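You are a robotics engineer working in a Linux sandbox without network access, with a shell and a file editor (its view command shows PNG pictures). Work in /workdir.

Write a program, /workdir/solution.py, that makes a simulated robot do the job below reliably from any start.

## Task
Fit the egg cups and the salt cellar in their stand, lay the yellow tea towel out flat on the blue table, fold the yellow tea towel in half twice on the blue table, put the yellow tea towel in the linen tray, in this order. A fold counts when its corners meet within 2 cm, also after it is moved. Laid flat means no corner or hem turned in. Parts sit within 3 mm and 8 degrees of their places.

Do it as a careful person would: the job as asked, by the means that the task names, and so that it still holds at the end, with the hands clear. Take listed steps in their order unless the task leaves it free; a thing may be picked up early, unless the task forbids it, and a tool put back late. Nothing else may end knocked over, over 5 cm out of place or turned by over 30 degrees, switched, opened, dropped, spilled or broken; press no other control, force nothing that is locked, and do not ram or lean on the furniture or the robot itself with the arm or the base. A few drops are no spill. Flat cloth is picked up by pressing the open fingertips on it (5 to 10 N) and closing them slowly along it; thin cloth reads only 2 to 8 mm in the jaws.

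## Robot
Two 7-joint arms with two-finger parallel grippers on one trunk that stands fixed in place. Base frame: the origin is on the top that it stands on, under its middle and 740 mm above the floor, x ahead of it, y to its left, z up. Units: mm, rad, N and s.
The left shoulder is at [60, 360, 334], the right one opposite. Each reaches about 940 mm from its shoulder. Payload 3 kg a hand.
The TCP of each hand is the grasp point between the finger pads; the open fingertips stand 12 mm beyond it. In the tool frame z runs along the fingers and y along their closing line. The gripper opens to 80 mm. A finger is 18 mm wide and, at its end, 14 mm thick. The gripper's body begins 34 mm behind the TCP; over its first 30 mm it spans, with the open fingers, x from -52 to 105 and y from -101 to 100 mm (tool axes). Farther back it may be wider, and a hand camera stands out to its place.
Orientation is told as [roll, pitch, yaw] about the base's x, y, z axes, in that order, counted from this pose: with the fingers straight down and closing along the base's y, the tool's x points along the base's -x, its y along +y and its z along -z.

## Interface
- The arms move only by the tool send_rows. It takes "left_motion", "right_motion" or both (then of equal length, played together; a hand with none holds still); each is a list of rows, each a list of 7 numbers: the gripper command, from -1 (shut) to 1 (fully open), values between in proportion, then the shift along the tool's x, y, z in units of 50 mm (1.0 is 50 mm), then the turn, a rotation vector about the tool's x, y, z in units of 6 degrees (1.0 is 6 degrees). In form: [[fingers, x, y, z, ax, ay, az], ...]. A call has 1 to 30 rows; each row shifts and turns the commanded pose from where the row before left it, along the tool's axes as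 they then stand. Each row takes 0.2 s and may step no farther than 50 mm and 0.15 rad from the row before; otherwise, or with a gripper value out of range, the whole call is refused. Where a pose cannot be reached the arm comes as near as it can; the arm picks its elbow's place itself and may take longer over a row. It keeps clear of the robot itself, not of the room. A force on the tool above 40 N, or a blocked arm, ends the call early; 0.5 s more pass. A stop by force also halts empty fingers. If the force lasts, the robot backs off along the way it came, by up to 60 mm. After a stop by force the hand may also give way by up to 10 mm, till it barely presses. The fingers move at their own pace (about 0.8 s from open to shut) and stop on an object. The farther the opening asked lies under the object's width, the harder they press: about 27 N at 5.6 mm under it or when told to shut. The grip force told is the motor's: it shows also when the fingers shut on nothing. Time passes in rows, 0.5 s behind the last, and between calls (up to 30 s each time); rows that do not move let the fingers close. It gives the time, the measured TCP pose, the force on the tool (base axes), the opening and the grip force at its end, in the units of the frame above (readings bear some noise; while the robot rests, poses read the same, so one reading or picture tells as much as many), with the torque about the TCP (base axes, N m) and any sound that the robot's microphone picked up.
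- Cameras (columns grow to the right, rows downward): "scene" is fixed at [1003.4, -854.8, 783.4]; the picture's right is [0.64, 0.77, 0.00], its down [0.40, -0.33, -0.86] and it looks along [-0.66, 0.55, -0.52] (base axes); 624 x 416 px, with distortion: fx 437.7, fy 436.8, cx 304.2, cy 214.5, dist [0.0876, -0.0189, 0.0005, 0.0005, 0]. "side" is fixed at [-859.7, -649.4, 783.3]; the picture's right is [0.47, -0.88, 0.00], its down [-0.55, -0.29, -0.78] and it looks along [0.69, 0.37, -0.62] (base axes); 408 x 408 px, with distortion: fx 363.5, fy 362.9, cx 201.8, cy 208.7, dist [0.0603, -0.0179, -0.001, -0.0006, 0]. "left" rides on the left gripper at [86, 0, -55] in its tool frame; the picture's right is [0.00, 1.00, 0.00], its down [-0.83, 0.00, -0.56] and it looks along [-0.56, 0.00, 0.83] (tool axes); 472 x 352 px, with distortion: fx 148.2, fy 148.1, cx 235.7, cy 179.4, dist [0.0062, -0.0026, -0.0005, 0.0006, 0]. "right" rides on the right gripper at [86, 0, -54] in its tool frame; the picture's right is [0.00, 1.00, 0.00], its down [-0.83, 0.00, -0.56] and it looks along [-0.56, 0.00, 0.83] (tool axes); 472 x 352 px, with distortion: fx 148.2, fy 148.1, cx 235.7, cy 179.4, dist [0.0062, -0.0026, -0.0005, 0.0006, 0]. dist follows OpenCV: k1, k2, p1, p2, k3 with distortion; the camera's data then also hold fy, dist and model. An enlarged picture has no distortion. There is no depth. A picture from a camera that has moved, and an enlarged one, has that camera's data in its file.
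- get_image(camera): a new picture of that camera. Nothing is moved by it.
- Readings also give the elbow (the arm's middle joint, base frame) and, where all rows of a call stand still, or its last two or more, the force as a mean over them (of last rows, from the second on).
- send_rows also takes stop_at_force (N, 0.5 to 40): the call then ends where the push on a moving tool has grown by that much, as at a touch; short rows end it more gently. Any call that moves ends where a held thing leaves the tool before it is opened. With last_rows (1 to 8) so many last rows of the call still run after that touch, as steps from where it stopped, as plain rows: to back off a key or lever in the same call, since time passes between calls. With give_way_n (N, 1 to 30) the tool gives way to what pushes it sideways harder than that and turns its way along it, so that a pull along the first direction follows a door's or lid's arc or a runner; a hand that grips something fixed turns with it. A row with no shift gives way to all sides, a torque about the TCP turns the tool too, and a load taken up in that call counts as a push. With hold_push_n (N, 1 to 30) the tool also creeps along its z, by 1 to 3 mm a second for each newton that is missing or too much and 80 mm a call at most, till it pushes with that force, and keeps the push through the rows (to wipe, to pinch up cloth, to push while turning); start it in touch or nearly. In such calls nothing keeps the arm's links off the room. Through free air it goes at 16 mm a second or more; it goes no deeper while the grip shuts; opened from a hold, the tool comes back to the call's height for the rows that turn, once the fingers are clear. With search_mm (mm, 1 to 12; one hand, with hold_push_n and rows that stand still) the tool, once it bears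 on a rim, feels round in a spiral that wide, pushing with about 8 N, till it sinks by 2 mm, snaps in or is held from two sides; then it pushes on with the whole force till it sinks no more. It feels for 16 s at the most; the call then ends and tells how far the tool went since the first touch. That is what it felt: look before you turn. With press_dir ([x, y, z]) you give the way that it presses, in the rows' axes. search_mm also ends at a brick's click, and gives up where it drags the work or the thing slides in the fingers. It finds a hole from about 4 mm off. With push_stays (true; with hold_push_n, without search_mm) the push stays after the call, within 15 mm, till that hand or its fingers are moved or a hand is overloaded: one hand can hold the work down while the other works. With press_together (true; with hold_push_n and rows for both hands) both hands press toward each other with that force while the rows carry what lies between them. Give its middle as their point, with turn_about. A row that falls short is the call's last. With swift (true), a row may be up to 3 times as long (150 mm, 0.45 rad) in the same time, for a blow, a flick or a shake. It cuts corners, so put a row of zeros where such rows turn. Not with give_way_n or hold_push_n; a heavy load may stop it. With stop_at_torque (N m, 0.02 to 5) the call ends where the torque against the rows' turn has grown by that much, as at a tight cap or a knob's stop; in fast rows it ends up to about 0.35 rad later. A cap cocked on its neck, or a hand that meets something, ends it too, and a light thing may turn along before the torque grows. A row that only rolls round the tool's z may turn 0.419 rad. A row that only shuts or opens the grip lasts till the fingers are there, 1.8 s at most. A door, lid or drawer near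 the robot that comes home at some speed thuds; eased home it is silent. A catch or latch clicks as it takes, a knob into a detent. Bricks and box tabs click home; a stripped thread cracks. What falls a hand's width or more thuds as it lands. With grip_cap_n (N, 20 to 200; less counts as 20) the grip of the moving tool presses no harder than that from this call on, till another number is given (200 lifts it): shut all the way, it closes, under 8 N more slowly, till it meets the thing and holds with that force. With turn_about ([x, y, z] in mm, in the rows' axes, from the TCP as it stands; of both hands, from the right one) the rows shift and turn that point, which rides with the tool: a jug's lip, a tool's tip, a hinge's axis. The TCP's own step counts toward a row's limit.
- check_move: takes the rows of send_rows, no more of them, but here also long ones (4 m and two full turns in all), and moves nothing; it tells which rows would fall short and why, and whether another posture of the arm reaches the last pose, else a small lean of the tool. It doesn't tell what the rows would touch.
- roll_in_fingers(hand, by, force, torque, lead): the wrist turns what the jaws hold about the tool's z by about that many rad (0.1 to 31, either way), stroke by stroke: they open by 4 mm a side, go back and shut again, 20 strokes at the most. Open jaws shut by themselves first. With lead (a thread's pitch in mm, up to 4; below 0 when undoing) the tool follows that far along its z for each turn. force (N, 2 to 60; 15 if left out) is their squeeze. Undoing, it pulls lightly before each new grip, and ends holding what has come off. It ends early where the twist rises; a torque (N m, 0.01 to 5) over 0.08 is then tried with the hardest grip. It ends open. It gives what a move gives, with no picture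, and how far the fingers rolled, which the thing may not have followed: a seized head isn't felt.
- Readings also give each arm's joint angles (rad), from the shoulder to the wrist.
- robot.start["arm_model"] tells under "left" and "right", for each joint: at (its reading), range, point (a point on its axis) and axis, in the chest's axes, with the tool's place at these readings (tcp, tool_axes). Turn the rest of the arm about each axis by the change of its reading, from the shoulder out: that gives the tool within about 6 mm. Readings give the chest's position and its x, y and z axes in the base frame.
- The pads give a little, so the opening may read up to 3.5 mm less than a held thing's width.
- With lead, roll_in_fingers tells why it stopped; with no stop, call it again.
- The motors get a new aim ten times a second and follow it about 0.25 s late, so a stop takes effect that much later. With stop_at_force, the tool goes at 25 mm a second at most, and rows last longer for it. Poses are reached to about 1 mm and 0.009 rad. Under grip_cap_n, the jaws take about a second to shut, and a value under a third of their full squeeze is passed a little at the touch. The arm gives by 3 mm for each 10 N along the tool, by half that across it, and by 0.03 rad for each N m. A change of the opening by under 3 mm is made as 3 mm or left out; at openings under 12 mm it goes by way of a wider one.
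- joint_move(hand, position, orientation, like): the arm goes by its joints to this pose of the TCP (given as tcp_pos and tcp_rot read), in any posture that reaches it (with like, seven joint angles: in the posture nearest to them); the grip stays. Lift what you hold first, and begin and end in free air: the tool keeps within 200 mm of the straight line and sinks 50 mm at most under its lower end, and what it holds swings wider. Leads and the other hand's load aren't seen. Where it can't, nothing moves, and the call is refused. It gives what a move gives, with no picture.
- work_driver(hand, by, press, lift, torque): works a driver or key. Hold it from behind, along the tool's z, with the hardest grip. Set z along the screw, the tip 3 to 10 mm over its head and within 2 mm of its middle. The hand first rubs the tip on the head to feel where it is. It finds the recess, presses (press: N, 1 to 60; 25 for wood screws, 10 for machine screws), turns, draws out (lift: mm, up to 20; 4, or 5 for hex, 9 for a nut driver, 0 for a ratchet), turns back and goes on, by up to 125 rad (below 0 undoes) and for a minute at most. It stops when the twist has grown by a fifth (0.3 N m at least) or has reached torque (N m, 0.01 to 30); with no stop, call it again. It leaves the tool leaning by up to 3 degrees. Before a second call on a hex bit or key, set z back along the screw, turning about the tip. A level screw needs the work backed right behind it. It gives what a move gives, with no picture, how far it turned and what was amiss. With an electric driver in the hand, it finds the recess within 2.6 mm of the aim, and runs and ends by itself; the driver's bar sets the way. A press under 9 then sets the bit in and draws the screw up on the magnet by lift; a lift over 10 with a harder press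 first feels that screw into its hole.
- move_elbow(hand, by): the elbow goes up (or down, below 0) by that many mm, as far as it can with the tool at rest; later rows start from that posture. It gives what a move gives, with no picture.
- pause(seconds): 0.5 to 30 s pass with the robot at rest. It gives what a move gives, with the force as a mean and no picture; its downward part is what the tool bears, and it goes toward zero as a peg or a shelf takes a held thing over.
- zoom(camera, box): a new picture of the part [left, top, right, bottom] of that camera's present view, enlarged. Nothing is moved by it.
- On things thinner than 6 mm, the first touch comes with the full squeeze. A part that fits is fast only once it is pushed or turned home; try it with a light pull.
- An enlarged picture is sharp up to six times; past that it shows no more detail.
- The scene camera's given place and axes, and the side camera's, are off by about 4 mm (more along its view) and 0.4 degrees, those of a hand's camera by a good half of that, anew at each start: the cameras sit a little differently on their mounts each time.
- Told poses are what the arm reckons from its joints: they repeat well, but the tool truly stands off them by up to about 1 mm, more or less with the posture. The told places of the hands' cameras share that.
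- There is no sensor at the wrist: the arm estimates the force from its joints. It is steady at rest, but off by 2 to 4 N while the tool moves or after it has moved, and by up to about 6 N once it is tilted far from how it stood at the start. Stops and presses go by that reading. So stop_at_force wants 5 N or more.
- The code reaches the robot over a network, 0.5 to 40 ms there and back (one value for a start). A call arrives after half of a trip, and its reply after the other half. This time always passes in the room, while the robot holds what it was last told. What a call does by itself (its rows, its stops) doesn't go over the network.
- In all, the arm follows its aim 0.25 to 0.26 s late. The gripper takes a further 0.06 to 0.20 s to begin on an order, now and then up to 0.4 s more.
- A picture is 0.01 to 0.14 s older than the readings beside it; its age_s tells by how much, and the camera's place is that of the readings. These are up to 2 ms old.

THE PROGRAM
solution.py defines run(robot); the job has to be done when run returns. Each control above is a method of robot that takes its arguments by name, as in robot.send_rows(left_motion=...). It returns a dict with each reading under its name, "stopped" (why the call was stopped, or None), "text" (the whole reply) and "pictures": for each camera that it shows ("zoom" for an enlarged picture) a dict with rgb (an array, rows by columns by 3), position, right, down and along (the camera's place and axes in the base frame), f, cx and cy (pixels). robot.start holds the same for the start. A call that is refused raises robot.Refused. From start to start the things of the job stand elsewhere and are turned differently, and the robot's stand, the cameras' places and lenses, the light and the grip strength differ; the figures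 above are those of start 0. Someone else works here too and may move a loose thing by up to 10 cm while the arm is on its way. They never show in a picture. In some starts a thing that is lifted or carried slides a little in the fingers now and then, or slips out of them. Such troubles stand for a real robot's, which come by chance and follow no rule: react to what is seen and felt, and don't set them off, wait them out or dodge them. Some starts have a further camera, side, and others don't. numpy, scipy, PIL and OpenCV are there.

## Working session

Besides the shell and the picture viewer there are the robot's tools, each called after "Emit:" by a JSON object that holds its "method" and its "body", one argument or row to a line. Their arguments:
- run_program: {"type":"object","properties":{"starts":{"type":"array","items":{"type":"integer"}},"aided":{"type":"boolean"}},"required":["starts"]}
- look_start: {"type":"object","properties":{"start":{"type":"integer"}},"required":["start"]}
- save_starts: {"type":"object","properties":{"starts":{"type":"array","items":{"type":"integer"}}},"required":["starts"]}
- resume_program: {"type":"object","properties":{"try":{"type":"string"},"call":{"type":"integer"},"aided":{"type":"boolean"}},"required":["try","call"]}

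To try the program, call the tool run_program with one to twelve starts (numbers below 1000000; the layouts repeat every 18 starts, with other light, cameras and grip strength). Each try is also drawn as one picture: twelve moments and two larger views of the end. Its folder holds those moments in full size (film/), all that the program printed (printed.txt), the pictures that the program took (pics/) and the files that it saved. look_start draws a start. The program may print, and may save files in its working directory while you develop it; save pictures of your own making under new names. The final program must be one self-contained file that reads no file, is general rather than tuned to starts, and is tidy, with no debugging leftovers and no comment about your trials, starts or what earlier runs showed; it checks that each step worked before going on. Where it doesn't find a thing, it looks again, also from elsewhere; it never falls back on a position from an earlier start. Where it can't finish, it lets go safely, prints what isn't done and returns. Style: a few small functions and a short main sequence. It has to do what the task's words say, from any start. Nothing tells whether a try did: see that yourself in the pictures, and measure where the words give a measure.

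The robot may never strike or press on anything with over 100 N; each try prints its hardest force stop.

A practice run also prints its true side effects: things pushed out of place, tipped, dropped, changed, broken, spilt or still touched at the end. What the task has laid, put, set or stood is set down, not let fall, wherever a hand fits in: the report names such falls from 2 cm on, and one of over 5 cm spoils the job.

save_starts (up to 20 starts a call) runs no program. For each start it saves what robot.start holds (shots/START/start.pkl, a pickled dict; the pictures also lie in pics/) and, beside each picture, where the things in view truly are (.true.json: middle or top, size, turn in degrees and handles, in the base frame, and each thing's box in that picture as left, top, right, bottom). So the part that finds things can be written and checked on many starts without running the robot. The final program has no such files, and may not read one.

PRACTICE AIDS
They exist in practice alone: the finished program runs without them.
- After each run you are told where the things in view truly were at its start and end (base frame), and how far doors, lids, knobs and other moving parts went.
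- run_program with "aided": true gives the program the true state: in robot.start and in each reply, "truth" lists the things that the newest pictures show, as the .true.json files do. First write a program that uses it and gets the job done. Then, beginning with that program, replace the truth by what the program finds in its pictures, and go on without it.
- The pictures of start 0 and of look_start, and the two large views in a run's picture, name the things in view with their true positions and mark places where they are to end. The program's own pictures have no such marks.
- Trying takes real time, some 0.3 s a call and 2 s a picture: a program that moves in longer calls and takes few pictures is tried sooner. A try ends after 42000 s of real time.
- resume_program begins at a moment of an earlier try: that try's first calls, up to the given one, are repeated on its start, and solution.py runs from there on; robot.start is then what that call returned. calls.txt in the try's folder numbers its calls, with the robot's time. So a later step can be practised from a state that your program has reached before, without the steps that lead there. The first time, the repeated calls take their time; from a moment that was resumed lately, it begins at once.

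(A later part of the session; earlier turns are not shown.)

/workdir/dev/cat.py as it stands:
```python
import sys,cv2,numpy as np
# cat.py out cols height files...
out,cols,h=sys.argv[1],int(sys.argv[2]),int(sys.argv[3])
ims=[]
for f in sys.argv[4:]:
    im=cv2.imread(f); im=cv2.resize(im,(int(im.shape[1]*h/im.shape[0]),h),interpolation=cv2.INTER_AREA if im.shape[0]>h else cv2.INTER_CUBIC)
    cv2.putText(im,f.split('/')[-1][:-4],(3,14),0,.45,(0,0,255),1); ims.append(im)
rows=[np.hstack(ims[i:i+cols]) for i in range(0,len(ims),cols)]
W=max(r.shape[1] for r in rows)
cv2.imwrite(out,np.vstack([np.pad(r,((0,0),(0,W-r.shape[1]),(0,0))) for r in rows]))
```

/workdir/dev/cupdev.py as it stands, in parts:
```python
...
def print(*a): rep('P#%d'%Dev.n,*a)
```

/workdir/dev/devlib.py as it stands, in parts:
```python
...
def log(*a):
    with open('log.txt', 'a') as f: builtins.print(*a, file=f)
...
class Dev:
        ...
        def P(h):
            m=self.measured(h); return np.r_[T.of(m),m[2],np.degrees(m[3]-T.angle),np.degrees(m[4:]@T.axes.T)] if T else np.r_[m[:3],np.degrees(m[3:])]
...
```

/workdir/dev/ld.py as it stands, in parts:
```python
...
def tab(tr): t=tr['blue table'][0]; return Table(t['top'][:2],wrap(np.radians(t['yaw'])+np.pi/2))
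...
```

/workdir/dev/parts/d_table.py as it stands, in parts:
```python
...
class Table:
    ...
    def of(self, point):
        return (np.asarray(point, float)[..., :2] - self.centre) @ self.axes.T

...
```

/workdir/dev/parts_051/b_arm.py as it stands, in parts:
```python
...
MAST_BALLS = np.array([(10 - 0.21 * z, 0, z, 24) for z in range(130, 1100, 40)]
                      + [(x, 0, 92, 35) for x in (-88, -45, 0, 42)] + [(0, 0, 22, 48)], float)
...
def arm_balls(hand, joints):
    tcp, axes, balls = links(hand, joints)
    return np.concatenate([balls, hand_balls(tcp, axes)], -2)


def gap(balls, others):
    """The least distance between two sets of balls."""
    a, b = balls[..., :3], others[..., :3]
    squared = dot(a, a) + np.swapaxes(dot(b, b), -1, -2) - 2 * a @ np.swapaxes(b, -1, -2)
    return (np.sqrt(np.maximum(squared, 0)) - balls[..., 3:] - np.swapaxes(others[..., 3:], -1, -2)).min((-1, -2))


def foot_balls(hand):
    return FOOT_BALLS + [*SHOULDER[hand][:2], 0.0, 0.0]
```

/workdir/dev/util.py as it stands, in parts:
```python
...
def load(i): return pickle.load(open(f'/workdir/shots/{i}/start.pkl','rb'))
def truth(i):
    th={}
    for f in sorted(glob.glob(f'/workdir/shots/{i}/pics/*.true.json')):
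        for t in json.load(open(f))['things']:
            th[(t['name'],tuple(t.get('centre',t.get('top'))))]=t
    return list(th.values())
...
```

```bash
cd /workdir/dev; cat build.sh clothdev.py cupdev.py e37.py e30.py resume.py rp.sh lg.sh; cat tv.py cv.py | head -120; nproc; free -g
```

```text
#!/bin/bash
cd /workdir/dev; cat parts/*.py devlib.py "$@" > ../solution.py; python3 -m py_compile ../solution.py; date
def true_tray(T):
    t=Dev.truth['linen tray inside'][0]; return np.r_[T.of(t['top']),wrap(np.radians(t['yaw'])-T.angle+np.pi/2,T.tray[1] if T.tray else 0,np.pi)]
def sizes(p): c=p.corners; return S([length(c[i]-c[i-1]) for i in range(4)])
def w_survey(p,rig,T,hands=HANDS,*a,**k):
    c=tc()
    if len(hands)<2: return
    if p.area>.8*TOWEL.prod():
        k=[np.argmin(length(c[:,:2]-x)) for x in p.corners]; log('corners',S(c))
        rep('F#%d'%Dev.n,'z'+S(c[k,2]),'off'+S(length(c[k,:2]-p.corners)),'tip'+S(length(p.tips-p.corners)),'m%d'%p.misfit(TOWEL),'FLAT'*bool(p.is_flat()))
    else: rep('sv#%d'%Dev.n,'A%.2f'%(p.area/TOWEL.prod()),*([sizes(p),'m%d'%min(p.misfit(TOWEL/2),p.misfit(np.array([222,350])))] if 'fold' in Dev.tag or 'load' in Dev.tag else []))
watch('survey',w_survey)
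watch('pinch',lambda r,rig,T,spots,*a,**k: rep('p'+Dev.tag.replace('pinch_','')[:3],*['%s%s/%d'%(h[0],rig.width(h),rig.state[h+'_grip_force']) if rig.width(h)>1.2 else h[0]+'X' for h in spots]))
watch('stretch',lambda r,*a: rep('span',int(r)))
_pt=pinch_tip
def pinch_tip(rig,T,h,p,tip,*a):
    log('tip',S(tip)); rep('e%d a%d'%(length(tc()[:,:2]-tip).min(),np.degrees(p.angles[length(p.edge-tip).argmin()]))); return _pt(rig,T,h,p,tip,*a)
watch('pinch_tip'); watch('press_corners',lambda r,*a: r and rep('ramp')); watch('lay_out',lambda r,rig,T,i: rep('in' if i else 'out'))
watch('see_tray',lambda r,rig,T: log('tray',S(np.r_[T.tray]*[1,1,57.3]),'err',F1((np.r_[T.tray]-true_tray(T))*[1,1,57.3])))
watch('slide_tray',lambda r,rig,T,*a: rep('tray #%d'%Dev.n,S(true_tray(T)*[1,1,57.3])))
watch('check_cameras',lambda r,rig,T: rep('cam',*[F1(rig.camera_error[h]) for h in HANDS]))
def w_pm(rig,T,p):
    c=tc()[:,:2]; m=[(c[i]+c[i-1])/2 for i in range(4)]; rep('mid err',F1(nearest(np.array(m),p.near)-p.near),F1(nearest(np.array(m),p.far)-p.far)); return _pm(rig,T,p)
_pm=pinch_middle; pinch_middle=w_pm
def close_ups(rig,T,tag):
    old=Dev.tag; Dev.tag=tag; c=tc()
    m=c.mean(0)[:2]; h=min(HANDS,key=lambda h: length(T.of(rig.aim[h])-m))
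    if rig.aim[h][2]>200: look(rig,h,square(T.at(m),50,8))
    Dev.tag=old
_fo=fold_once
def fold_once(rig,T,p):
    try: return _fo(rig,T,p)
    finally: rep('FOLD1',gaps()); log(S(tc()))
_fa=fold_again
def fold_again(rig,T,p):
    try: return _fa(rig,T,p)
    finally: rep('FOLD2',gaps(),S(tc()-tc().mean(0))); close_ups(rig,T,'corner')
def w_lh(rig,T,drop,end):
    if drop<200: snap(rig,'ruck',(260,28),0,220)
    return _lh(rig,T,drop,end)
_lh=lay_hanging; lay_hanging=w_lh
watch('load_tray',lambda r,rig,T,p: (snap(rig,'loaded',T.tray[0],0,220),tell('LOADED',gaps())))
for n in 'fetch_towel hold_corners hold_long_edge pinch_corners pinch_middle pinch_fold lay_hanging grip_edge fold_once fold_again drop_towel'.split(): watch(n)
watch('flatten',lambda r,rig,*a: snap(rig,'flat'))
_ft=find_table
def find_table(rig): Dev.table=_ft(rig); return Dev.table
def truth_of(kind): return np.array([t['centre'] for t in Dev.truth['banded egg cup' if kind is CUP else 'blue salt cellar']])
def true_stand(): t=Dev.truth['egg cup stand'][0]; return np.array(t['centre'][:2]),np.radians(t['yaw'])
def perr(kind,xy): P=truth_of(kind)[:,:2]; return (nearest(P,xy)-xy)
def F1(a): return str(np.round(np.asarray(a,float),1).tolist()).replace(' ','')
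def w_sp(st,rig,T,*a):
    rep('survey #%d t%d'%(Dev.n,rig.state['t']),st.whole,'stand',S(st.stand[0]-true_stand()[0]),'seated',len(st.seated),'loose',*['%s%d'%('c' if p.kind is CUP else 's',length(perr(p.kind,p.xy))) for p in st.loose])
watch('survey_parts',w_sp)
watch('look_closely',lambda r,rig,h,p,reach: log('close',F1(perr(p.kind,r)),F1(r-p.xy)))
watch('take_part',lambda r,rig,p,re: log('took',re.hand,'cost',int(re.cost),'w',rig.width(re.hand)))
watch('round_edge',lambda r,v,g,reach,z,rad,*a: log('edge',rad,F1(r-g),'true',F1(nearest(holes_of(true_stand(),CUP if rad>15 else SALT),r)-r if z==STAND_TOP else perr(CUP if rad>15 else SALT,r))))
watch('refit_stand',lambda r,rig,h,st: log('refit',F1(st.stand[0]-true_stand()[0]),F1(np.degrees(wrap(st.stand[1]-true_stand()[1],0,np.pi/2)))))
def w_seat(r,rig,st,kind,re):
    P=truth_of(kind); k=np.argmin(length(P[:,:2]-re.low[:2])); rep('seat #%d'%Dev.n,re.hand[0],'p%.1f'%length(re.low[4:]),len(st.seated),'off %.0f z%d'%(length(holes_of(true_stand(),kind)-P[k,:2]).min(),P[k,2]))
watch('seat_part',w_seat)
watch('set_down',lambda r,rig,h,kind,low: rep('set_down #%d'%Dev.n,h[0],S(Dev.table.of(low))))
watch('ease_stand',lambda r,rig,T,st: log("eased",T.eased))
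watch('move_part'); watch('choose_reaches',lambda r,*a: log('options',[(t.hand[0],round(length(t.low[4:]),1),int(t.cost),int(p.cost),d) for t,p,d in r[:8]]))
watch('travel',lambda r,*a: r or log('NO WAY'))
def print(*a): rep('P#%d'%Dev.n,*a)
if START%2:
    def smooth_out(rig,T,way): rig.grip(HANDS,30.); rig.rise(HANDS,30)
_fs=fill_stand
def fill_stand(rig,T):
    try: _fs(rig,T)
    except Trouble as e: rep('PARTS FAILED'); T.stand=true_stand(); rest(rig,T,'left')
_fl=flatten
def flatten(rig,T,*a):
    try: return _fl(rig,T,*a)
    except Trouble as e:
        if 'lie flat' not in str(e): raise
        p=towel_on_table(rig,T)
        if p.misfit(TOWEL)>16: raise
        rep('NOTFLAT go on'); return p
SURVEYS=4
ROUNDS=2
watch('towel_in_tray',lambda r,rig,T: rep('intray',len(r),int((inside(r,*T.tray,TRAY_HALF)<4).sum()) if len(r) else 0))
watch('empty_tray'); watch('check_tray',lambda r,rig,T: (close_ups(rig,T,'corner'),rep('CHECK',gaps())))
_run=run
@guarded
def run(robot):
    _run(robot); rig=Rig(robot); snap(rig,'end',Dev.table.tray[0],0,220); tell('END',gaps(),'t',int(Dev.time))
_dc=Rig.call
def dc(self,name,**k):
    r=_dc(self,name,**k); Dev.time=r.get('t',getattr(Dev,'time',0)); return r
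Rig.call=dc
def variant():
    try:
        f='/workdir/dev/var.txt'; v=open(f).read().split('\n'); open(f,'w').write('\n'.join(v[1:])); rep('VAR',v[0]); return eval('dict(%s)'%v[0])
    except Exception as e: rep('novar',repr(e)); return {}
def resumed(robot):
    rig=Rig(robot); L=START%18
    T=Dev.table=Table((210,-100),0) if L in(2,4,6,8,11,13,16,17) else Table((290,134),-np.pi/4) if L in(0,5,7,15) else Table((290,205),-np.pi/4)
    P=robot.start.setdefault('pictures',{})
    for c in('scene','left','right'):
        if c not in P: P[c]=rig.call('get_image',camera=c)['pictures'][c]
    r=true_tray(T); T.tray=(r[:2],r[2]); T.stand=true_stand(); rig.opening={h:0. if rig.state[h+'_grip_force']>5 else rig.width(h) for h in HANDS}
    return rig,T
#!/bin/bash
# rp.sh run exclude-regex : compact reports
for s in $(ls -d /workdir/runs/$1_start* | sort -V); do echo "== ${s##*start}: $(grep -vE "${2:-^ZZZ}" $s/rep.txt | sed -E "s/Looking again, because //; s/Beginning again with the towel, because //; s/pinch pinch_/p_/; s/pinch fetch_towel/p_fetch/; s/'g', //g; s/ True stand/ /" | cut -c1-${3:-150} | tr '\n' ';')"; done
#!/bin/bash
# lg.sh rundir from-line-regex : short log
grep -v '^  ' /workdir/runs/$1/log.txt | sed -E 's/ q\[[^]]*\] e\[[^]]*\]//g; s/send_rows/rows/; s/\.0([] ,])/\1/g; s/ -0([] ,])/ 0\1/g' | awk "/$2/{f=1} f" | cut -c1-${3:-250}
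# tv.py run:start:from-to ... -> rectified top views of the surveys
exec(open('/workdir/dev/ld.py').read()); import re,util
ims=[]; step=float(sys.argv[2])
for a in sys.argv[3:]:
    r,s,rg=a.split(':'); R='/workdir/runs/%s_start%s/'%(r,s); ranges=[[int(x) for x in (q+'-'+q).split('-')[:2]] for q in rg.split(',')]; L=[(int(m[1]),m[2]) for m in re.finditer(r'^#(\d+) (s\d+_\S*_[lr])$',open(R+'log.txt').read(),re.M)]
    T=tab({t['name']:[t] for t in util.truth(int(s)%18)}); groups=[]
    for n,f in L:
        if groups and groups[-1][-1][0]==n-1: groups[-1].append((n,f))
        else: groups.append([(n,f)])
    for G in groups:
        if not any(lo<=n<=hi for lo,hi in ranges for n,_ in G) or 'tray' in G[0][1] and 'load' not in G[0][1]: continue
        g=lattice((-60,-230),(400,430),step); tot=0; W=1e-12
        for n,f in G:
            V,st,tr=loadv(R+f+'.png'); P=lifted(T.at(g)); c,seen=V.sample(P); w=(seen*unit(V.position-P)[...,2]**30)[...,None]; tot=tot+w*rgb_of(c); W=W+w
        im=(tot/W).astype(np.uint8).copy(); C=np.array(tr['yellow tea towel'][0]['own_corners'])
        for j,p in enumerate(T.of(C)):
            q=tuple(((p-[-60,-230])/step)[::-1].astype(int).tolist()); cv2.circle(im,q,1,(255,0,0),-1); cv2.putText(im,'%d'%j,(q[0]+3,q[1]),0,.35,(255,0,0),1)
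        m=re.search(r'^#%d s.*?^tip \[(-?\d+),(-?\d+)\]'%G[-1][0],open(R+'log.txt').read(),re.M|re.S)
        if m and m[0].count('_l\n')+m[0].count('_r\n')==1: cv2.circle(im,tuple(((np.array([int(m[1]),int(m[2])])-[-60,-230])/step)[::-1].astype(int).tolist()),5,(0,0,255),1)
        cv2.putText(im,'%s #%d'%(s,G[-1][0]),(2,12),0,.45,(255,255,255),1); ims.append(im)
tile(ims,int(sys.argv[1])); print(len(ims))
from ld import *
# cv.py cols run:start:lo:hi:corners ... : close views of corners (0 near left,1 far left,2 far right,3 near right)
import re,util
ims=[]
for a in sys.argv[2:]:
    r,s,lo,hi,ks=a.split(':'); R=f'/workdir/runs/{r}_start{s}/'; T=tab({t['name']:[t] for t in util.truth(int(s)%18)})
    L=[(int(m[1]),m[2]) for m in re.finditer(r'^#(\d+) (s\d+_\S*_[lr])$',open(R+'log.txt').read(),re.M) if int(lo)<=int(m[1])<=int(hi)]
    for k in map(int,ks):
      for n,f in L:
        if (k<2)!=(f[-1]=='l') or 'tray' in f: continue
        v,st,tr=loadv(R+f+'.png')
        if tr['yellow tea towel'][0]['lies_open']<.8: continue
        C=np.array(tr['yellow tea towel'][0]['own_corners']); c=T.of(C); j=np.argmax((c-c.mean(0))@QUARTERS[k])
        m=c[j]+unit(c.mean(0)-c[j])*15; g=lattice(m-55,m+55,.8); col,seen=v.sample(lifted(T.at(g),3.)); im=np.ascontiguousarray(rgb_of(col)); cv2.circle(im,tuple(((c[j]-g[0,0])/.8)[::-1].astype(int).tolist()),2,(255,0,0),-1)
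        cv2.putText(im,f'{n} k{k} z{C[j,2]:.0f}',(2,12),0,.4,(0,0,0)); ims.append(im)
print(len(ims)); tile(ims,int(sys.argv[1]))
2
               total        used        free      shared  buff/cache   available
Mem:               3           0           3           0           0           3
Swap:              0           0           0
```

```bash
cd /workdir/dev; cat devlib.py | cut -c1-260; for s in 158 159 161 162 163 164 165 166; do echo "== $s"; grep -E '^(mid|FOLD|sv#|pmid|pfol|LOADED|CHECK|END|P#|intray|tray)' ../runs/057_start$s/rep.txt | awk '/^mid/{f=1} f' | cut -c1-140 | head -16; done
```

```text
# ======================= development only
import os, time, builtins, traceback, pickle
np.set_printoptions(precision=1, suppress=True, linewidth=200, formatter={'float': lambda v: '%.1f' % v, 'int': lambda v: '%d' % v})
def log(*a):
    with open('log.txt', 'a') as f: builtins.print(*a, file=f)
def rep(*a):
    log('REP',*a)
    with open('rep.txt','a') as f: builtins.print(*a,file=f)
def S(a): return str(np.round(np.asarray(a,float)).astype(int).tolist()).replace(' ','')
try: START = int(os.getcwd().split('start')[-1])
except Exception: START = 0
VAR = START // 18
class Dev:
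    truth = {}; n = 0; t0 = time.time(); k = 0; tag = ''; table = None; cams = {}
def note_truth(r):
    for name in {t['name'] for t in r.get('truth') or []}:
        Dev.truth[name] = [t for t in r['truth'] if t['name'] == name]
_call = Rig.call
def dev_call(self, name, **k):
    t = time.time(); r = _call(self, name, **k); note_truth(r); Dev.n += 1
    if name == 'check_move':
        if 'short' in r['text']: log('#%d' % Dev.n, 'check', r['text'][:260].replace('\n', ' | '))
    elif name in ('zoom','get_image'):
        p=next(iter(r['pictures'].values())) if name=='get_image' else r['pictures']['zoom']; Dev.k+=1; f='s%02d_%s_%s'%(Dev.k,Dev.tag,k['camera'][0])
        cv2.imwrite(f+'.png',np.ascontiguousarray(p['rgb'][:,:,::-1])); log('#%d'%Dev.n,f)
        pickle.dump(({a:b for a,b in p.items() if a!='rgb'},{a:b for a,b in self.state.items() if a not in('pictures','truth')},dict(Dev.truth)),open(f+'.pkl','wb'))
    elif 'left_tcp_pos' in r:
        hs = [h for h in HANDS if h + '_motion' in k or k.get('hand') == h] or list(HANDS); T=Dev.table
        def P(h):
            m=self.measured(h); return np.r_[T.of(m),m[2],np.degrees(m[3]-T.angle),np.degrees(m[4:]@T.axes.T)] if T else np.r_[m[:3],np.degrees(m[3:])]
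        log('#%d' % Dev.n, name[:9], 't', r['t'], *['%s %s F%s w%s/%s q%s e%s' % (h[0], P(h), S(r[h + '_wrist_force']), r[h + '_width'], r[h + '_grip_force'], str([round(v, 2) for v in r[h + '_joint angles']]).replace(' ', ''), S(r[h + '_elbow'])) for h in hs]
            (r['stopped'] or '')[:90], *[(a, r[a]) for a in r if name!='move_elbow' and any(w in a for w in('reach','short','sound','heard'))])
        if r['stopped'] and 'its limit' in r['stopped']: rep('!%s #%d'%(r['stopped'].split(' at ')[1][:5],Dev.n),Dev.tag)
    return r
Rig.call = dev_call
def snap(rig, tag, xy=(190,100), z=0, r=380, cam='scene'):
    old=Dev.tag; Dev.tag=tag
    if cam not in Dev.cams: Dev.cams[cam] = rig.robot.start['pictures'].get(cam) or rig.call('get_image', camera=cam)['pictures'][cam]
    p = Dev.cams[cam]; d = np.r_[Dev.table.at(xy),z] - p['position']; z = d @ p['along']; u = p['f'] * (d @ p['right']) / z + p['cx']; v = p['f'] * (d @ p['down']) / z + p['cy']; w = p['f'] * r / z
    H, W = p['rgb'].shape[:2]; w=min(w,W/2); u=np.clip(u,w,W-w); v=np.clip(v,w*H/W,H-w*H/W)
    rig.call('zoom', camera=cam, box=[float(u - w), float(v - w * H / W), float(u + w), float(v + w * H / W)]); Dev.tag=old
def guarded(f):
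    def run(robot):
        note_truth(robot.start)
        try: f(robot)
        except Exception as e:
            log(traceback.format_exc()); rep('EXC #%d'%Dev.n, repr(e)[:150], [x.name for x in traceback.extract_tb(e.__traceback__)][2:])
        log('REAL', int(time.time() - Dev.t0))
    return run
def true_table():
    t=Dev.truth['blue table'][0]; Dev.table=Table(t['top'][:2],wrap(np.radians(t['yaw'])+np.pi/2)); return Dev.table
def tw(): return Dev.truth['yellow tea towel'][0]
def tc(): c=np.array(tw()['own_corners']); return np.c_[Dev.table.of(c),c[:,2]]
def tell(tag,*more):
    if 'yellow tea towel' not in Dev.truth: return rep(tag,*more)
    c=tc(); rep(tag,'#%d'%Dev.n,tw()['lies_open'],'top',int(tw()['top_z']),S([length(c[i]-c[i-1]) for i in range(4)]),*more); log('corners',S(c))
def gaps(): c=tc(); return S([length(c[i]-c[j]) for i,j in((0,3),(1,2),(0,1),(2,3),(0,2),(1,3))])
def watch(name,after=None):
    f=globals()[name]
    def g(*a,**k):
        old=Dev.tag; Dev.tag=name if name not in('survey','towel_on_table','pinch','stretch') else old; log('>>',name)
        try: r=f(*a,**k)
        finally: Dev.tag=old
        if after: after(r,*a,**k)
        return r
    globals()[name]=g
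== 158
mid err [4.9,-10.1] [-5.6,-4.2]
pmid lX r2.6/15
pmid l2.4/40
sv#695 A0.45 [360,220,363,217] m6
FOLD1 [44,22,348,343,359,333]
pfol l3.3/41
FOLD2 [42,6,44,45,47,39] [[29,1,-8],[-14,-9,-3],[-16,-13,-7],[1,20,18]]
P#726 Beginning again with the towel, because stopped in row 1 (right hand): the force on the tool passed its limit at 40 N (the readings ar
tray #746 [74,375,0]
P#746 The job is not done: the towel is not folded and in the tray
END #751 0.19 top 41 [66,36,11,110] [66,11,36,110,46,99] t 1140
== 159
mid err [9.8,1.3] [1.0,-3.0]
pmid l2.3/34 r2.5/34
sv#572 A0.45 [358,217,355,219] m5
FOLD1 [8,17,347,349,350,347]
pfol l2.6/24
sv#611 A0.28 [253,187,257,202] m13
FOLD2 [10,39,43,21,17,51] [[-11,1,-2],[30,12,-4],[-1,-6,10],[-18,-6,-3]]
P#612 Beginning again with the towel, because the second fold is not true
intray 0 0
tray #621 [174,520,0]
sv#625 A0.28
P#656 Beginning again with the towel, because the towel slipped out of the fingers
tray #678 [68,442,17]
P#678 The job is not done: the towel is not folded and in the tray
END #683 0.28 top 52 [175,216,255,175] [175,255,216,175,41,323] t 1089
== 161
mid err [-0.9,-1.9] [-0.2,2.1]
pmid l2.7/18 r4.3/25
sv#477 A0.44 [344,222,354,221] m5
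FOLD1 [4,33,357,323,327,353]
pfol l3.9/25
sv#515 A0.28 [257,184,254,198] m12
FOLD2 [32,14,45,28,58,17] [[31,12,-3],[-11,-2,-3],[-22,-10,-1],[3,0,7]]
P#516 Beginning again with the towel, because the second fold is not true
tray #533 [164,396,26]
P#533 The job is not done: the towel is not folded and in the tray
END #538 0.27 top 28 [32,45,14,28] [32,14,45,28,58,17] t 819
== 162
mid err [-1.3,-1.8] [-3.1,-0.9]
pmid lX r2.6/24
pmid l2.6/24
sv#605 A0.45 [360,218,361,218] m5
FOLD1 [11,18,351,349,355,346]
pfol l3.8/23
sv#640 A0.27 [261,179,262,183] m6
FOLD2 [4,14,4,14,17,3] [[6,1,-2],[2,1,-2],[-11,-3,2],[3,1,2]]
P#687 Beginning again with the towel, because the tray cannot be brought to its place
intray 0 0
P#741 Beginning again with the towel, because the tray cannot be brought to its place
tray #756 [54,375,-6]
P#756 The job is not done: the towel is not folded and in the tray
END #761 0.25 top 24 [4,4,14,14] [4,14,4,14,17,3] t 1178
== 163
mid err [13.2,10.2] [-3.1,-2.0]
pmid l2.7/21 r2.4/20
sv#889 A0.45 [360,219,359,216] m5
FOLD1 [7,18,338,349,354,333]
pfol l4.1/21
sv#925 A0.27 [260,185,260,184] m6
FOLD2 [18,12,22,23,25,19] [[10,0,-10],[-3,6,7],[0,-5,12],[-7,-2,-10]]
P#973 Beginning again with the towel, because the tray cannot be brought to its place
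tray #988 [75,374,-10]
P#988 The job is not done: the towel is not folded and in the tray
END #993 0.25 top 25 [18,21,12,23] [18,12,21,23,25,19] t 1660
== 164
mid err [4.0,-0.7] [-0.9,0.7]
pmid l2.3/41 r2.3/40
sv#339 A0.45 [358,220,362,218] m6
FOLD1 [8,12,350,352,357,345]
pfol l4.6/12
sv#373 A0.28 [259,186,261,189] m8
FOLD2 [23,5,13,14,18,14] [[11,5,-2],[1,-1,-2],[-3,-4,-4],[-9,1,8]]
tray #387 [14,104,84]
sv#392 A0.28 [259,186,260,189] m8
pfol l4.0/40 r12.5/35
LOADED #408 0.27 top 28 [30,9,8,18] [30,8,9,18,16,23]
intray 3473 0
CHECK [30,8,9,18,16,23]
tray #425 [148,477,1]
intray 3607 0
CHECK [29,7,8,19,15,23]
== 165
mid err [4.4,3.1] [1.2,-0.5]
pmid l2.3/36 rX
pmid r2.6/25
sv#435 A0.44 [357,217,358,212] m6
FOLD1 [9,11,351,354,357,347]
pfol l3.3/36
sv#473 A0.26 [252,182,255,178] m5
FOLD2 [19,11,2,18,13,19] [[6,3,-3],[6,2,-1],[2,-5,6],[-13,0,-3]]
P#520 Beginning again with the towel, because the tray cannot be brought to its place
intray 0 0
tray #555 [181,521,0]
sv#559 A0.26
P#574 Beginning again with the towel, because the towel is not to be seen
tray #595 [56,369,-6]
P#595 The job is not done: the towel is not folded and in the tray
END #600 0.13 top 78 [62,29,12,39] [62,12,29,39,35,48] t 943
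== 166
mid err [4.6,-0.6] [-1.4,-3.2]
pmid l2.6/29 r2.6/30
sv#463 A0.44 [354,219,354,218] m2
FOLD1 [13,12,351,351,353,349]
pfol l3.2/29
sv#502 A0.28 [256,184,260,192] m9
FOLD2 [13,33,4,22,31,16] [[9,0,-4],[11,4,-4],[-16,-5,13],[-4,1,-5]]
tray #516 [14,114,83]
sv#521 A0.28 [255,185,259,191] m9
pfol l4.3/29 r2.6/20
LOADED #539 0.28 top 25 [15,2,60,48] [15,60,2,48,60,16]
intray 3058 0
CHECK [15,60,2,48,60,16]
tray #556 [146,322,-13]
intray 2901 0
CHECK [14,61,2,48,61,15]
```

```bash
cd /workdir/dev; cat > t20.py <<'E'
import re,sys,glob,numpy as np
for d in sorted(glob.glob('/workdir/runs/%s_start*'%sys.argv[1])):
    L=open(d+'/log.txt').read()
    for m in re.finditer(r'REP FOLD1 (\S+)\n(\S+)',L):
        c=np.array(eval(m[2])); c=c[np.argsort(c[:,1])]; o=[]
        for p in (c[:2],c[2:]): p=p[np.argsort(p[:,2])]; o+=[p[0].tolist(),(p[1]-p[0]).tolist()]
        print(d[-3:],'right low',o[0],'up',o[1],'| left low',o[2],'up',o[3])
E
python3 t20.py 057; python3 - <<'E'
import pickle,glob
f=sorted(glob.glob('/workdir/runs/057_start164/s*corner*.pkl'));print(f)
t=pickle.load(open(f[0],'rb'))[2]['yellow tea towel'][0];print(t)
E
ls ../runs/057_start164 | tr '\n' ' ' | sed 's/[^ ]*pkl //g' | cut -c900-; cat ld.py mon.sh | cut -c1-220
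```

```text
156 right low [382, -157, -28] up [8, 7, 2] | left low [380, 195, -34] up [3, 6, 2]
156 right low [375, -152, -35] up [10, 5, 4] | left low [380, 199, -34] up [12, 3, 6]
158 right low [389, -139, -20] up [16, -11, 11] | left low [396, 208, -17] up [-7, -17, 40]
159 right low [397, -145, -11] up [6, 0, 4] | left low [393, 202, -20] up [13, 3, 11]
161 right low [399, -130, -13] up [-9, -30, 10] | left low [400, 197, -13] up [0, -4, 2]
162 right low [394, -148, -19] up [13, -2, 12] | left low [396, 204, -20] up [7, -6, 6]
163 right low [398, -152, -21] up [2, 5, 5] | left low [404, 202, -14] up [-6, -16, 6]
164 right low [399, -142, -11] up [8, -7, 6] | left low [397, 208, -10] up [4, -5, 5]
165 right low [395, -152, -21] up [7, 3, 5] | left low [393, 198, -20] up [8, 7, 5]
166 right low [394, -147, -17] up [9, 2, 9] | left low [395, 204, -16] up [10, 2, 7]
167 right low [389, -151, -24] up [7, -1, 1] | left low [374, 201, -35] up [9, -3, 1]
167 right low [387, -143, -33] up [2, -6, 2] | left low [384, 205, -32] up [3, -3, 1]
['/workdir/runs/057_start164/s38_hold_corners_r.pkl', '/workdir/runs/057_start164/s60_corner_r.pkl', '/workdir/runs/057_start164/s67_corner_l.pkl', '/workdir/runs/057_start164/s71_corner_l.pkl']
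{'name': 'yellow tea towel', 'centre': [345.0, 123.0, 88.0], 'corners': [[414.0, 244.0, 14.0], [329.0, 263.0, 332.0], [280.0, -29.0, 8.0], [372.0, -153.0, 2.0]], 'top_z': 349.0, 'own_corners': [[372.0, -153.0, 2.0], [448.0, 70.0, 1.0], [330.0, 262.0, 332.0], [321.0, 237.0, 32.0]], 'lies_open': 0.28}
l.png s42_flatten_l.png s43_flatten_r.png s44_check_cameras_l.png s45_check_cameras_r.png s46_check_cameras_l.png s47_check_cameras_r.png s48_flatten_l.png s49_flatten_r.png s50_flatten_l.png s51_flatten_r.png s52_flatten_l.png s53_flatten_r.png s54_flat_s.png s55_fold_once_l.png s56_fold_once_r.png s57_ruck_s.png s58_fold_again_l.png s59_fold_again_r.png s60_corner_r.png s61_see_tray_l.png s62_see_tray_l.png s63_load_tray_l.png s64_load_tray_r.png s65_loaded_s.png s66_see_tray_l.png s67_corner_l.png s68_see_tray_l.png s69_see_tray_l.png s70_see_tray_l.png s71_corner_l.png s72_end_s.png solution.py 
import glob,pickle,json,sys
for _f in sorted(glob.glob('/workdir/dev/parts/*.py')): exec(compile(open(_f).read(),_f,'exec'))
np.set_printoptions(precision=2,suppress=True,linewidth=200)
def tile(ims,cols,out='/workdir/dev/v.png'):
    H=max(i.shape[0] for i in ims); W=max(i.shape[1] for i in ims); ims=[np.pad(i if i.ndim==3 else np.dstack([i]*3),((0,H-i.shape[0]+2),(0,W-i.shape[1]+2),(0,0))) for i in ims]
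    ims+=[ims[0]*0]*(-len(ims)%cols); cv2.imwrite(out,np.vstack([np.hstack(ims[i:i+cols]) for i in range(0,len(ims),cols)])[:,:,::-1].astype(np.uint8))
def rgb_of(c):
    l,w,y=np.moveaxis(c,-1,0); g=l+y/3; r=l-y/6+w/2; b=l-y/6-w/2
    return np.clip(np.exp(np.dstack([r,g,b]))-6,0,255).astype(np.uint8)
def tab(tr): t=tr['blue table'][0]; return Table(t['top'][:2],wrap(np.radians(t['yaw'])+np.pi/2))
def loadv(f):
    p,st,tr=pickle.load(open(f[:-4]+'.pkl','rb'))
    if 'rgb' not in p: p['rgb']=cv2.imread(f[:-4]+'.png')[:,:,::-1].copy()
    return View(p,st,{'l':'left','r':'right'}.get(f[-5],'right' if 'heap' in f else None)),st,tr
#!/bin/bash
# mon.sh cols height files... : montage, or a blank picture
rm -f /workdir/dev/v.png; c=$1; h=$2; shift 2; F=$(ls "$@" 2>/dev/null); [ -n "$F" ] && python3 /workdir/dev/cat.py /workdir/dev/v.png $c $h $F
```

```bash
cd /workdir/runs; ../dev/mon.sh 4 300 057_start164/s{55,56}*.png 057_start164/s57*.png 057_start164/s{58,60}*.png 057_start164/s65*.png 057_start164/s71*.png 057_start163/s*ruck*.png 057_start163/s*corner_[lr].png 057_start162/s*corner_[lr].png 057_start165/s*_corner_[lr].png 057_start166/s*_corner_r.png
```

```text
(no output)
```

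View /workdir/dev/v.png

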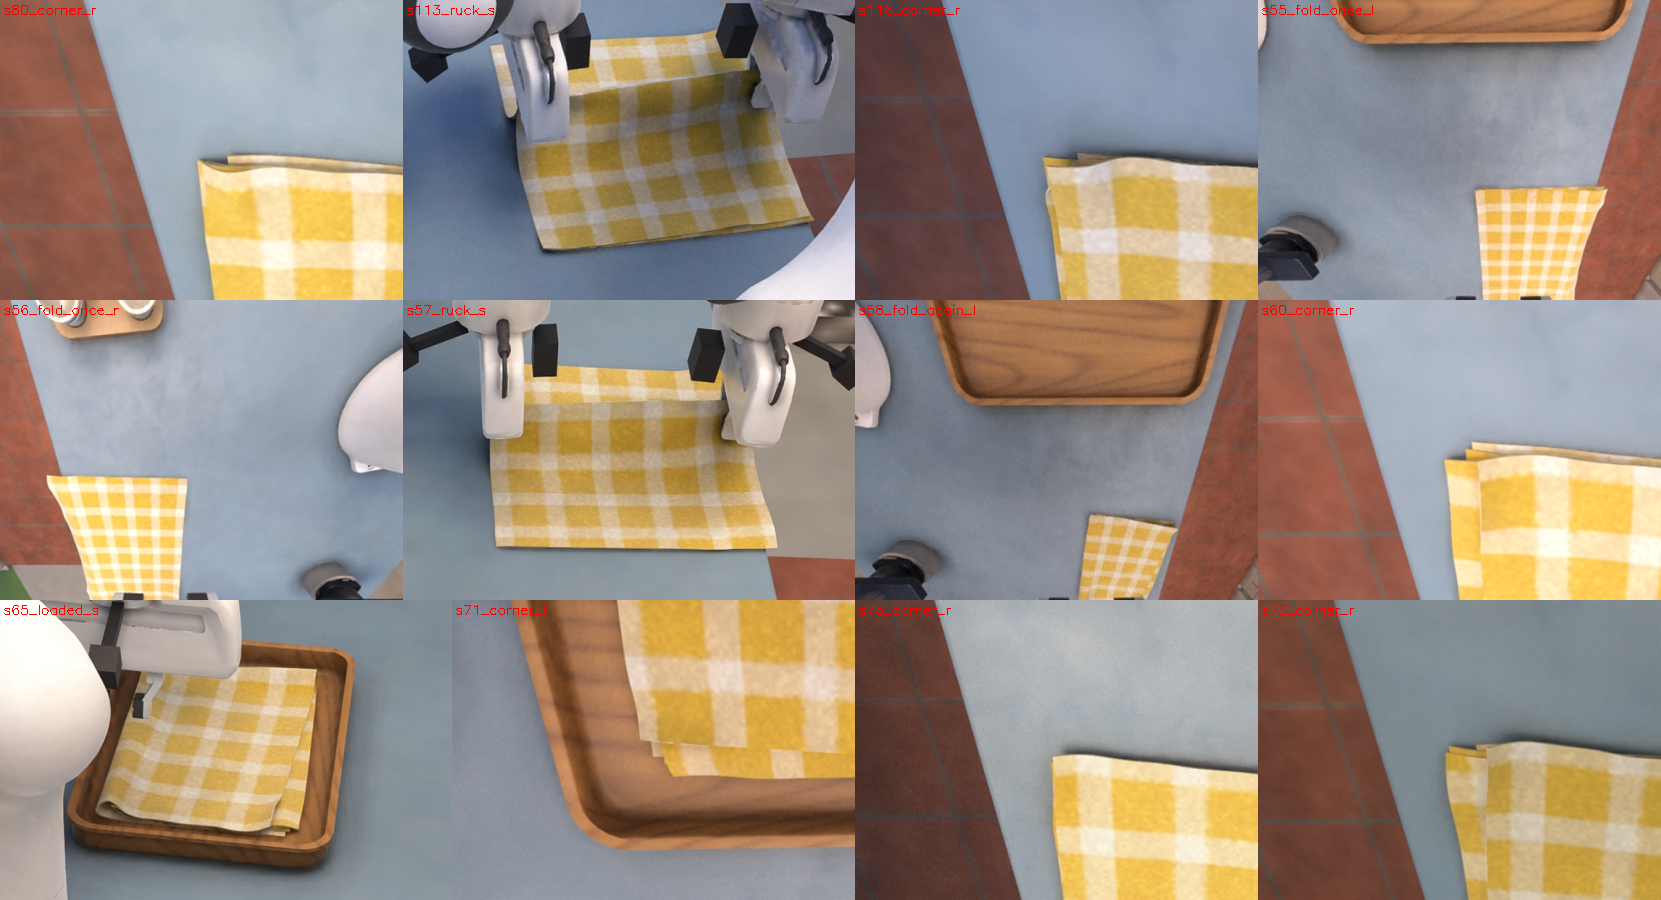

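```bash
cd /workdir/dev; for r in 052 053 054 055 056; do echo $r $(grep -E '^F#' ../runs/${r}_start115/rep.txt | cut -c1-75 | head -3 | tr '\n' ';'); done; grep -n 'FLAT' ../runs/05[2-6]_start115/rep.txt | cut -c1-140; ./lg.sh 057_start162 '^#641' 150 | head -16; for a in 157:229 160:355 161:306; do ./lg.sh 057_start${a%:*} "^#${a#*:} " 200 | head -2; grep "^#$((${a#*:}+1)) " ../runs/057_start${a%:*}/log.txt | grep -o ' q\[[^]]*\]'|tr '\n' ' '; echo; done
```

```text
052
053
054
055
056
#641 s80_corner_r
>> load_tray
>> slide_tray
>> travel
#642 joint_mov t 973.3 r [-30.4 -850.4 460.3 240.6 0.2 0.1] F[1,1,-3] w22.6/0 
>> see_tray
>> travel
#643 joint_mov t 975.3 l [170.9 528.9 349.2 -89.5 -0.1 0] F[1,1,0] w22.2/0 
#644 s81_see_tray_l
tray [170,533,1] err [-6.8,7.1,0.7]
>> travel
#645 joint_mov t 978.3 l [172.4 420.3 128.5 1.4 0.1 -0.1] F[0,0,1] w22.2/0.1 
#646 rows t 979.8 l [172.4 420 52 0.9 0.1 -0.1] F[-1,0,1] w32.2/0.1 
#647 rows t 981.3 l [172 420.4 29.4 0.9 0.1 -0.1] F[-2,1,1] w32.2/0 
#648 rows t 982.4 l [173.5 415.5 28 0.7 0 -0.1] F[-7,-5,2] w3.8/24 
#649 rows t 986 l [237.6 368.3 27.8 53.1 -0.5 -0.6] F[0,-1,2] w5.1/23.2 stopped in row 16 (left hand): the force on the tool passed its limit at 42 N 
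#229 rows t 346.3 l [24.6 323.7 130.1 -89.7 -0.3 35.8] F[0,-1,-2] w29.7/0 r [24.9 -124 129.6 89.8 0 -37.9] F[-2,0,-1] w29.7/0.1 
#230 rows t 348.8 l [180.1 316.2 287.7 -89.7 -0.5 3] F[-2,-1,-2] w29.7/0 r [178.2 -117.2 288.3 90 0.2 -3.1] F[-1,-1,-1] w29.7/0.1 stopped in row 5 (left hand): the arm was blocked (forearm on somethin
 q[1.0,-0.59,-0.55,2.68,-0.39,1.06,-0.82]  q[0.69,-0.55,-0.26,2.71,-0.22,1.0,-0.99] 
#355 rows t 500.6 l [9.4 339.9 129 -89.9 -0.5 41.7] F[-5,-1,3] w29.5/0.1 r [6.9 -140.3 129.9 89.3 -0.7 -45.4] F[-1,-3,1] w29.7/0.1 
#356 rows t 502.5 l [136.7 324.3 245.8 -89.9 -0.4 13.1] F[-1,-1,1] w29.5/0 r [136.7 -122.3 248.9 90 -0.5 -13.5] F[1,-2,0] w29.7/0 stopped in row 6 (left hand): the arm was blocked (forearm on somethin
 q[1.12,-0.62,-0.58,2.79,-0.56,1.12,-0.6]  q[0.83,-0.56,-0.31,2.8,-0.41,1.06,-0.76] 
#306 move_elbo t 444.7 r [22.3 -163 99.9 92.5 2.2 -47] F[1,0,2] w50.0/0.1 
#307 rows t 445.9 l [2.8 309.6 94.5 -87.2 -1.2 32.4] F[0,-1,0] w50.0/0.1 r [23 -162.6 93.7 92.5 2.2 -46] F[0,2,1] w50.0/0 stopped in row 2 (right hand): the arm was blocked (arm near the robot's body)
 q[0.32,-0.15,0.69,2.96,-0.27,0.81,-0.3]  q[0.09,-0.07,0.79,2.96,-0.58,0.95,-0.23] 
```

```bash
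cd /workdir/dev; ls ../runs/057_start157 ../runs/056_start115 | grep -v '^s[0-9]' | tr '\n' ' '; ./lg.sh 057_start162 '^#649' 140 | grep '^#' | sed -n '2,14p'; ./lg.sh 057_start157 '^#222' 170 | grep '^#' | head -7; grep -h -o 'the arm was blocked.*' ../runs/057_start157/log.txt | head -1; grep '^P#' ../runs/057_start157/rep.txt | cut -c1-400; for r in 052 053 054 055 056; do echo $r $(cut -c1-70 ../runs/${r}_start115/rep.txt| head -7 | tr '\n' ';'); done
```

```text
../runs/056_start115: calls.txt film film.png log.txt pics printed.txt rep.txt solution.py  ../runs/057_start157: calls.txt film film.png log.txt pics printed.txt rep.txt solution.py #650 rows t 986.9 l [237.8 367.8 27.8 53.5 -0.4 -0.7] F[1,1,1] w19.8/0 
#651 rows t 988.4 l [237.3 367.3 158.1 53.5 -0.4 -0.7] F[-2,0,1] w19.8/0 
#652 joint_mov t 992.6 l [151.7 452.4 349.9 -89.4 0 -0.1] F[-1,0,0] w19.8/0.1 
#653 s82_see_tray_l
#654 joint_mov t 997 l [231.5 374.8 128.5 52.1 0 -0.2] F[-1,0,0] w19.8/0.1 
#655 rows t 998.7 l [230.9 375.7 52.6 52.1 -0.1 0.3] F[-1,0,0] w31.8/0 
#656 rows t 1000.1 l [231.4 375.4 29.1 52.1 -0.1 0.3] F[-1,0,1] w31.8/0.2 
#657 rows t 1001.6 l [231.4 375 29.2 51.7 0 0.1] F[-1,-1,1] w3.8/24 
#658 rows t 1004.6 l [240.9 377.8 27.8 60 -0.4 -0.4] F[-2,-1,1] w4.2/24.4 stopped in row 13 (left hand): the force on the tool passed its li
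#659 rows t 1005.5 l [241.4 376.6 28.4 60.1 -0.3 -0.4] F[0,0,2] w19.8/0 
#660 rows t 1007.1 l [240.8 376.7 157.7 60.1 -0.3 -0.5] F[-1,1,-2] w19.8/0 
#661 joint_mov t 1011.5 l [142.1 444.6 349.8 -89.5 0.1 0.2] F[0,0,1] w19.8/0.1 
#662 s83_see_tray_l
#222 move_elbo t 331.3 l [199.9 290.3 388.9 -90.2 -0.3 0] F[0,0,-1] w2.6/31.1 
#223 rows t 332.2 l [199.6 295.6 388.9 -90.2 -0.3 -0.1] F[-1,-2,-2] w2.6/30.3 r [200 -96.4 390.7 89.8 0.2 0.4] F[-1,1,0] w2.6/23.5 
#224 rows t 334.5 l [199.1 329.4 389.1 -90.5 -0.1 -0.4] F[0,-5,-2] w2.6/30.9 r [199.8 -129.9 390.4 89.9 -0.7 0.1] F[-1,4,0] w2.6/23.8 stopped in row 5 (left hand): the fo
#225 rows t 341 l [40.1 322.6 31.3 -89.5 0 27.3] F[2,-6,0] w2.6/30.6 r [40.4 -123.6 30.1 90.3 0.3 -28.5] F[0,6,0] w2.6/23.6 
#226 rows t 341.7 l [25.7 321.6 24.1 -89.7 0.2 28.6] F[1,-6,3] w2.6/31.3 r [25.6 -122.8 23.2 90.1 0.1 -30.8] F[0,6,0] w2.6/23.5 
#227 rows t 344.2 l [24.5 319.8 25.9 -89.8 0.4 27.8] F[1,0,-2] w29.7/0 r [24 -121.4 23.8 90.2 0.4 -30.4] F[0,0,-1] w29.7/0.1 
#228 rows t 345.3 l [24.8 324.2 52 -89.4 -0.2 29] F[1,1,-2] w29.7/0.1 r [25.3 -125.1 51.3 89.8 -0.1 -31] F[-1,0,0] w29.7/0 
the arm was blocked (forearm on something outside); the comm
P#230 Beginning again with the towel, because stopped in row 5 (left hand): the arm was blocked (forearm on something outside); the commanded pose is now the measured one
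P#416 Beginning again with the towel, because stopped in row 7 (left hand): the arm was blocked (forearm on something outside); the commanded pose is now the measured one
P#434 The job is not done: the towel is not folded and in the tray
052 VAR n=3,far=True,s=dict(gap=3.2);sv #6 0.97 top 11 [501,349,506,339] A1.01 [507,346,508,349] mis3 tip11;begin #6 z [8,2,1,1] off [6,11,3,6] tip [6,11,0,2] [506,339,501,349] t;pinch pinch_corners l2.3/30 r2.0/31;span 496;!40 N #23 lay_out;sv #30 0.9 top 24 [477,304,511,274] A0.92 [513,310,512,318] mis20 tip1;
053 VAR n=3,far=False,s=dict(gap=3.2);sv #6 0.97 top 11 [501,349,506,339] A1.01 [507,346,508,349] mis3 tip11;begin #6 z [8,2,1,1] off [6,11,3,6] tip [6,11,0,2] [506,339,501,349] t;!50 N #10 pinch_corners;!64 N #23 pinch_corners;pinch pinch_corners l0.0/21 r2.6/30;pinch pinch_corners l6.3/30;
054 VAR d=22,hold=25;sv #6 0.97 top 11 [501,349,506,339] A1.01 [507,346,508,349] mis3 tip11;begin #6 z [8,2,1,1] off [6,11,3,6] tip [6,11,0,2] [506,339,501,349] t;pinch pinch_tip l0.0/0;ok False;pinch pinch_tip r2.6/21;ok True;
055 VAR d=14,hold=25;sv #6 0.97 top 11 [501,349,506,339] A1.01 [507,346,507,349] mis3 tip11;begin #6 z [8,2,1,1] off [6,11,3,6] tip [6,11,0,3] [506,339,501,349] t;pinch pinch_tip l1.0/0;ok False;pinch pinch_tip r2.6/22;ok True;
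056 sv #6 0.97 top 11 [501,349,506,339] A1.01 [507,346,508,349] mis3 tip11;begin #6 z [8,2,1,1] off [6,11,3,6] tip [6,11,0,2] [506,339,501,349] t;[-134,450,-3];!48 N #15 begin;pinch begin l2.6/30 r0.7/0;sv #26 0.98 top 13 [498,346,508,330] A0.97 [508,325,518,341] mis13 tip;released #26 z [5,6,1,1] off [5,18,6,5] tip [5,15,1,3] [508,330,498,34;
```

```bash
cd /workdir/dev; cat > t21.py <<'E'
from ld import *
import util,re
for s,n in((157,230),(160,356),(157,416),(162,649),(162,658),(161,307)):
    L=[l for l in open(f'/workdir/runs/057_start{s}/log.txt') if l.startswith('#%d '%n)][0]
    q=[np.array(eval(x)) for x in re.findall(r' q(\[[^]]*\])',L)]
    T=tab({t['name']:[t] for t in util.truth(s%18)})
    B=arm_balls('left',q[0]); P=np.c_[T.of(B),B[:,2:]]
    print(s,n,'left min x',(P[:,0]-P[:,3]).min().round(),'max y',(P[:,1]+P[:,3]).max().round(),'elbow',P[5:7].round().tolist(),'mast',gap(B[2:],MAST_BALLS).round())
    if len(q)>1: R=arm_balls('right',q[1]); print('  right-mast',gap(R[2:],MAST_BALLS).round(),'arms',gap(B,R).round(),'self',gap(R[11:],R[:4]).round(),'foot',gap(R[9:],foot_balls('right')).round())
for s in (157,162): print([(t['name'],t.get('top',t.get('centre')),t.get('size')) for t in util.truth(s%18) if 'cup' not in t['name'] and 'salt' not in t['name']])
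E
python3 t21.py; ./mon.sh 3 330 ../runs/057_start162/s8[2-5]_see*.png ../runs/057_start157/film/*0[48]*.png
```

```text
157 230 left min x -269.0 max y 683.0 elbow [[-202.0, 539.0, 651.0, 58.0], [-152.0, 625.0, 621.0, 58.0]] mast 334.0
  right-mast 315.0 arms 293.0 self 196.0 foot 219.0
160 356 left min x -273.0 max y 692.0 elbow [[-194.0, 555.0, 648.0, 58.0], [-136.0, 634.0, 615.0, 58.0]] mast 293.0
  right-mast 288.0 arms 238.0 self 162.0 foot 177.0
157 416 left min x -270.0 max y 692.0 elbow [[-202.0, 550.0, 648.0, 58.0], [-150.0, 634.0, 615.0, 58.0]] mast 333.0
  right-mast 268.0 arms 283.0 self 215.0 foot 239.0
162 649 left min x -413.0 max y 444.0 elbow [[-39.0, 89.0, 478.0, 58.0], [-93.0, 177.0, 490.0, 58.0]] mast 307.0
162 658 left min x -419.0 max y 447.0 elbow [[-48.0, 110.0, 479.0, 58.0], [-105.0, 197.0, 482.0, 58.0]] mast 314.0
161 307 left min x -253.0 max y 586.0 elbow [[-195.0, 377.0, 651.0, 58.0], [-108.0, 433.0, 661.0, 58.0]] mast 136.0
  right-mast 173.0 arms 76.0 self 39.0 foot 75.0
[('yellow tea towel', [178.0, -908.0, 21.0], None), ('blue table', [210.0, -100.0, 0.0], [1250.0, 750.0]), ('linen tray inside', [366.0, 241.0, 5.0], [219.0, 309.0]), ('plastic plant pot', [-85.0, -910.0, 60.0], [130.0, 130.0, 120.0]), ('succulent', [-85.0, -570.0, 53.0], [84.0, 84.0, 105.0]), ('linen tray', [366.0, 241.0, 15.0], [235.0, 325.0, 30.0])]
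[('yellow tea towel', [-385.0, -485.0, 20.0], None), ('blue table', [290.0, 134.0, 0.0], [1250.0, 750.0]), ('linen tray inside', [587.0, 361.0, 5.0], [219.0, 309.0])]
```

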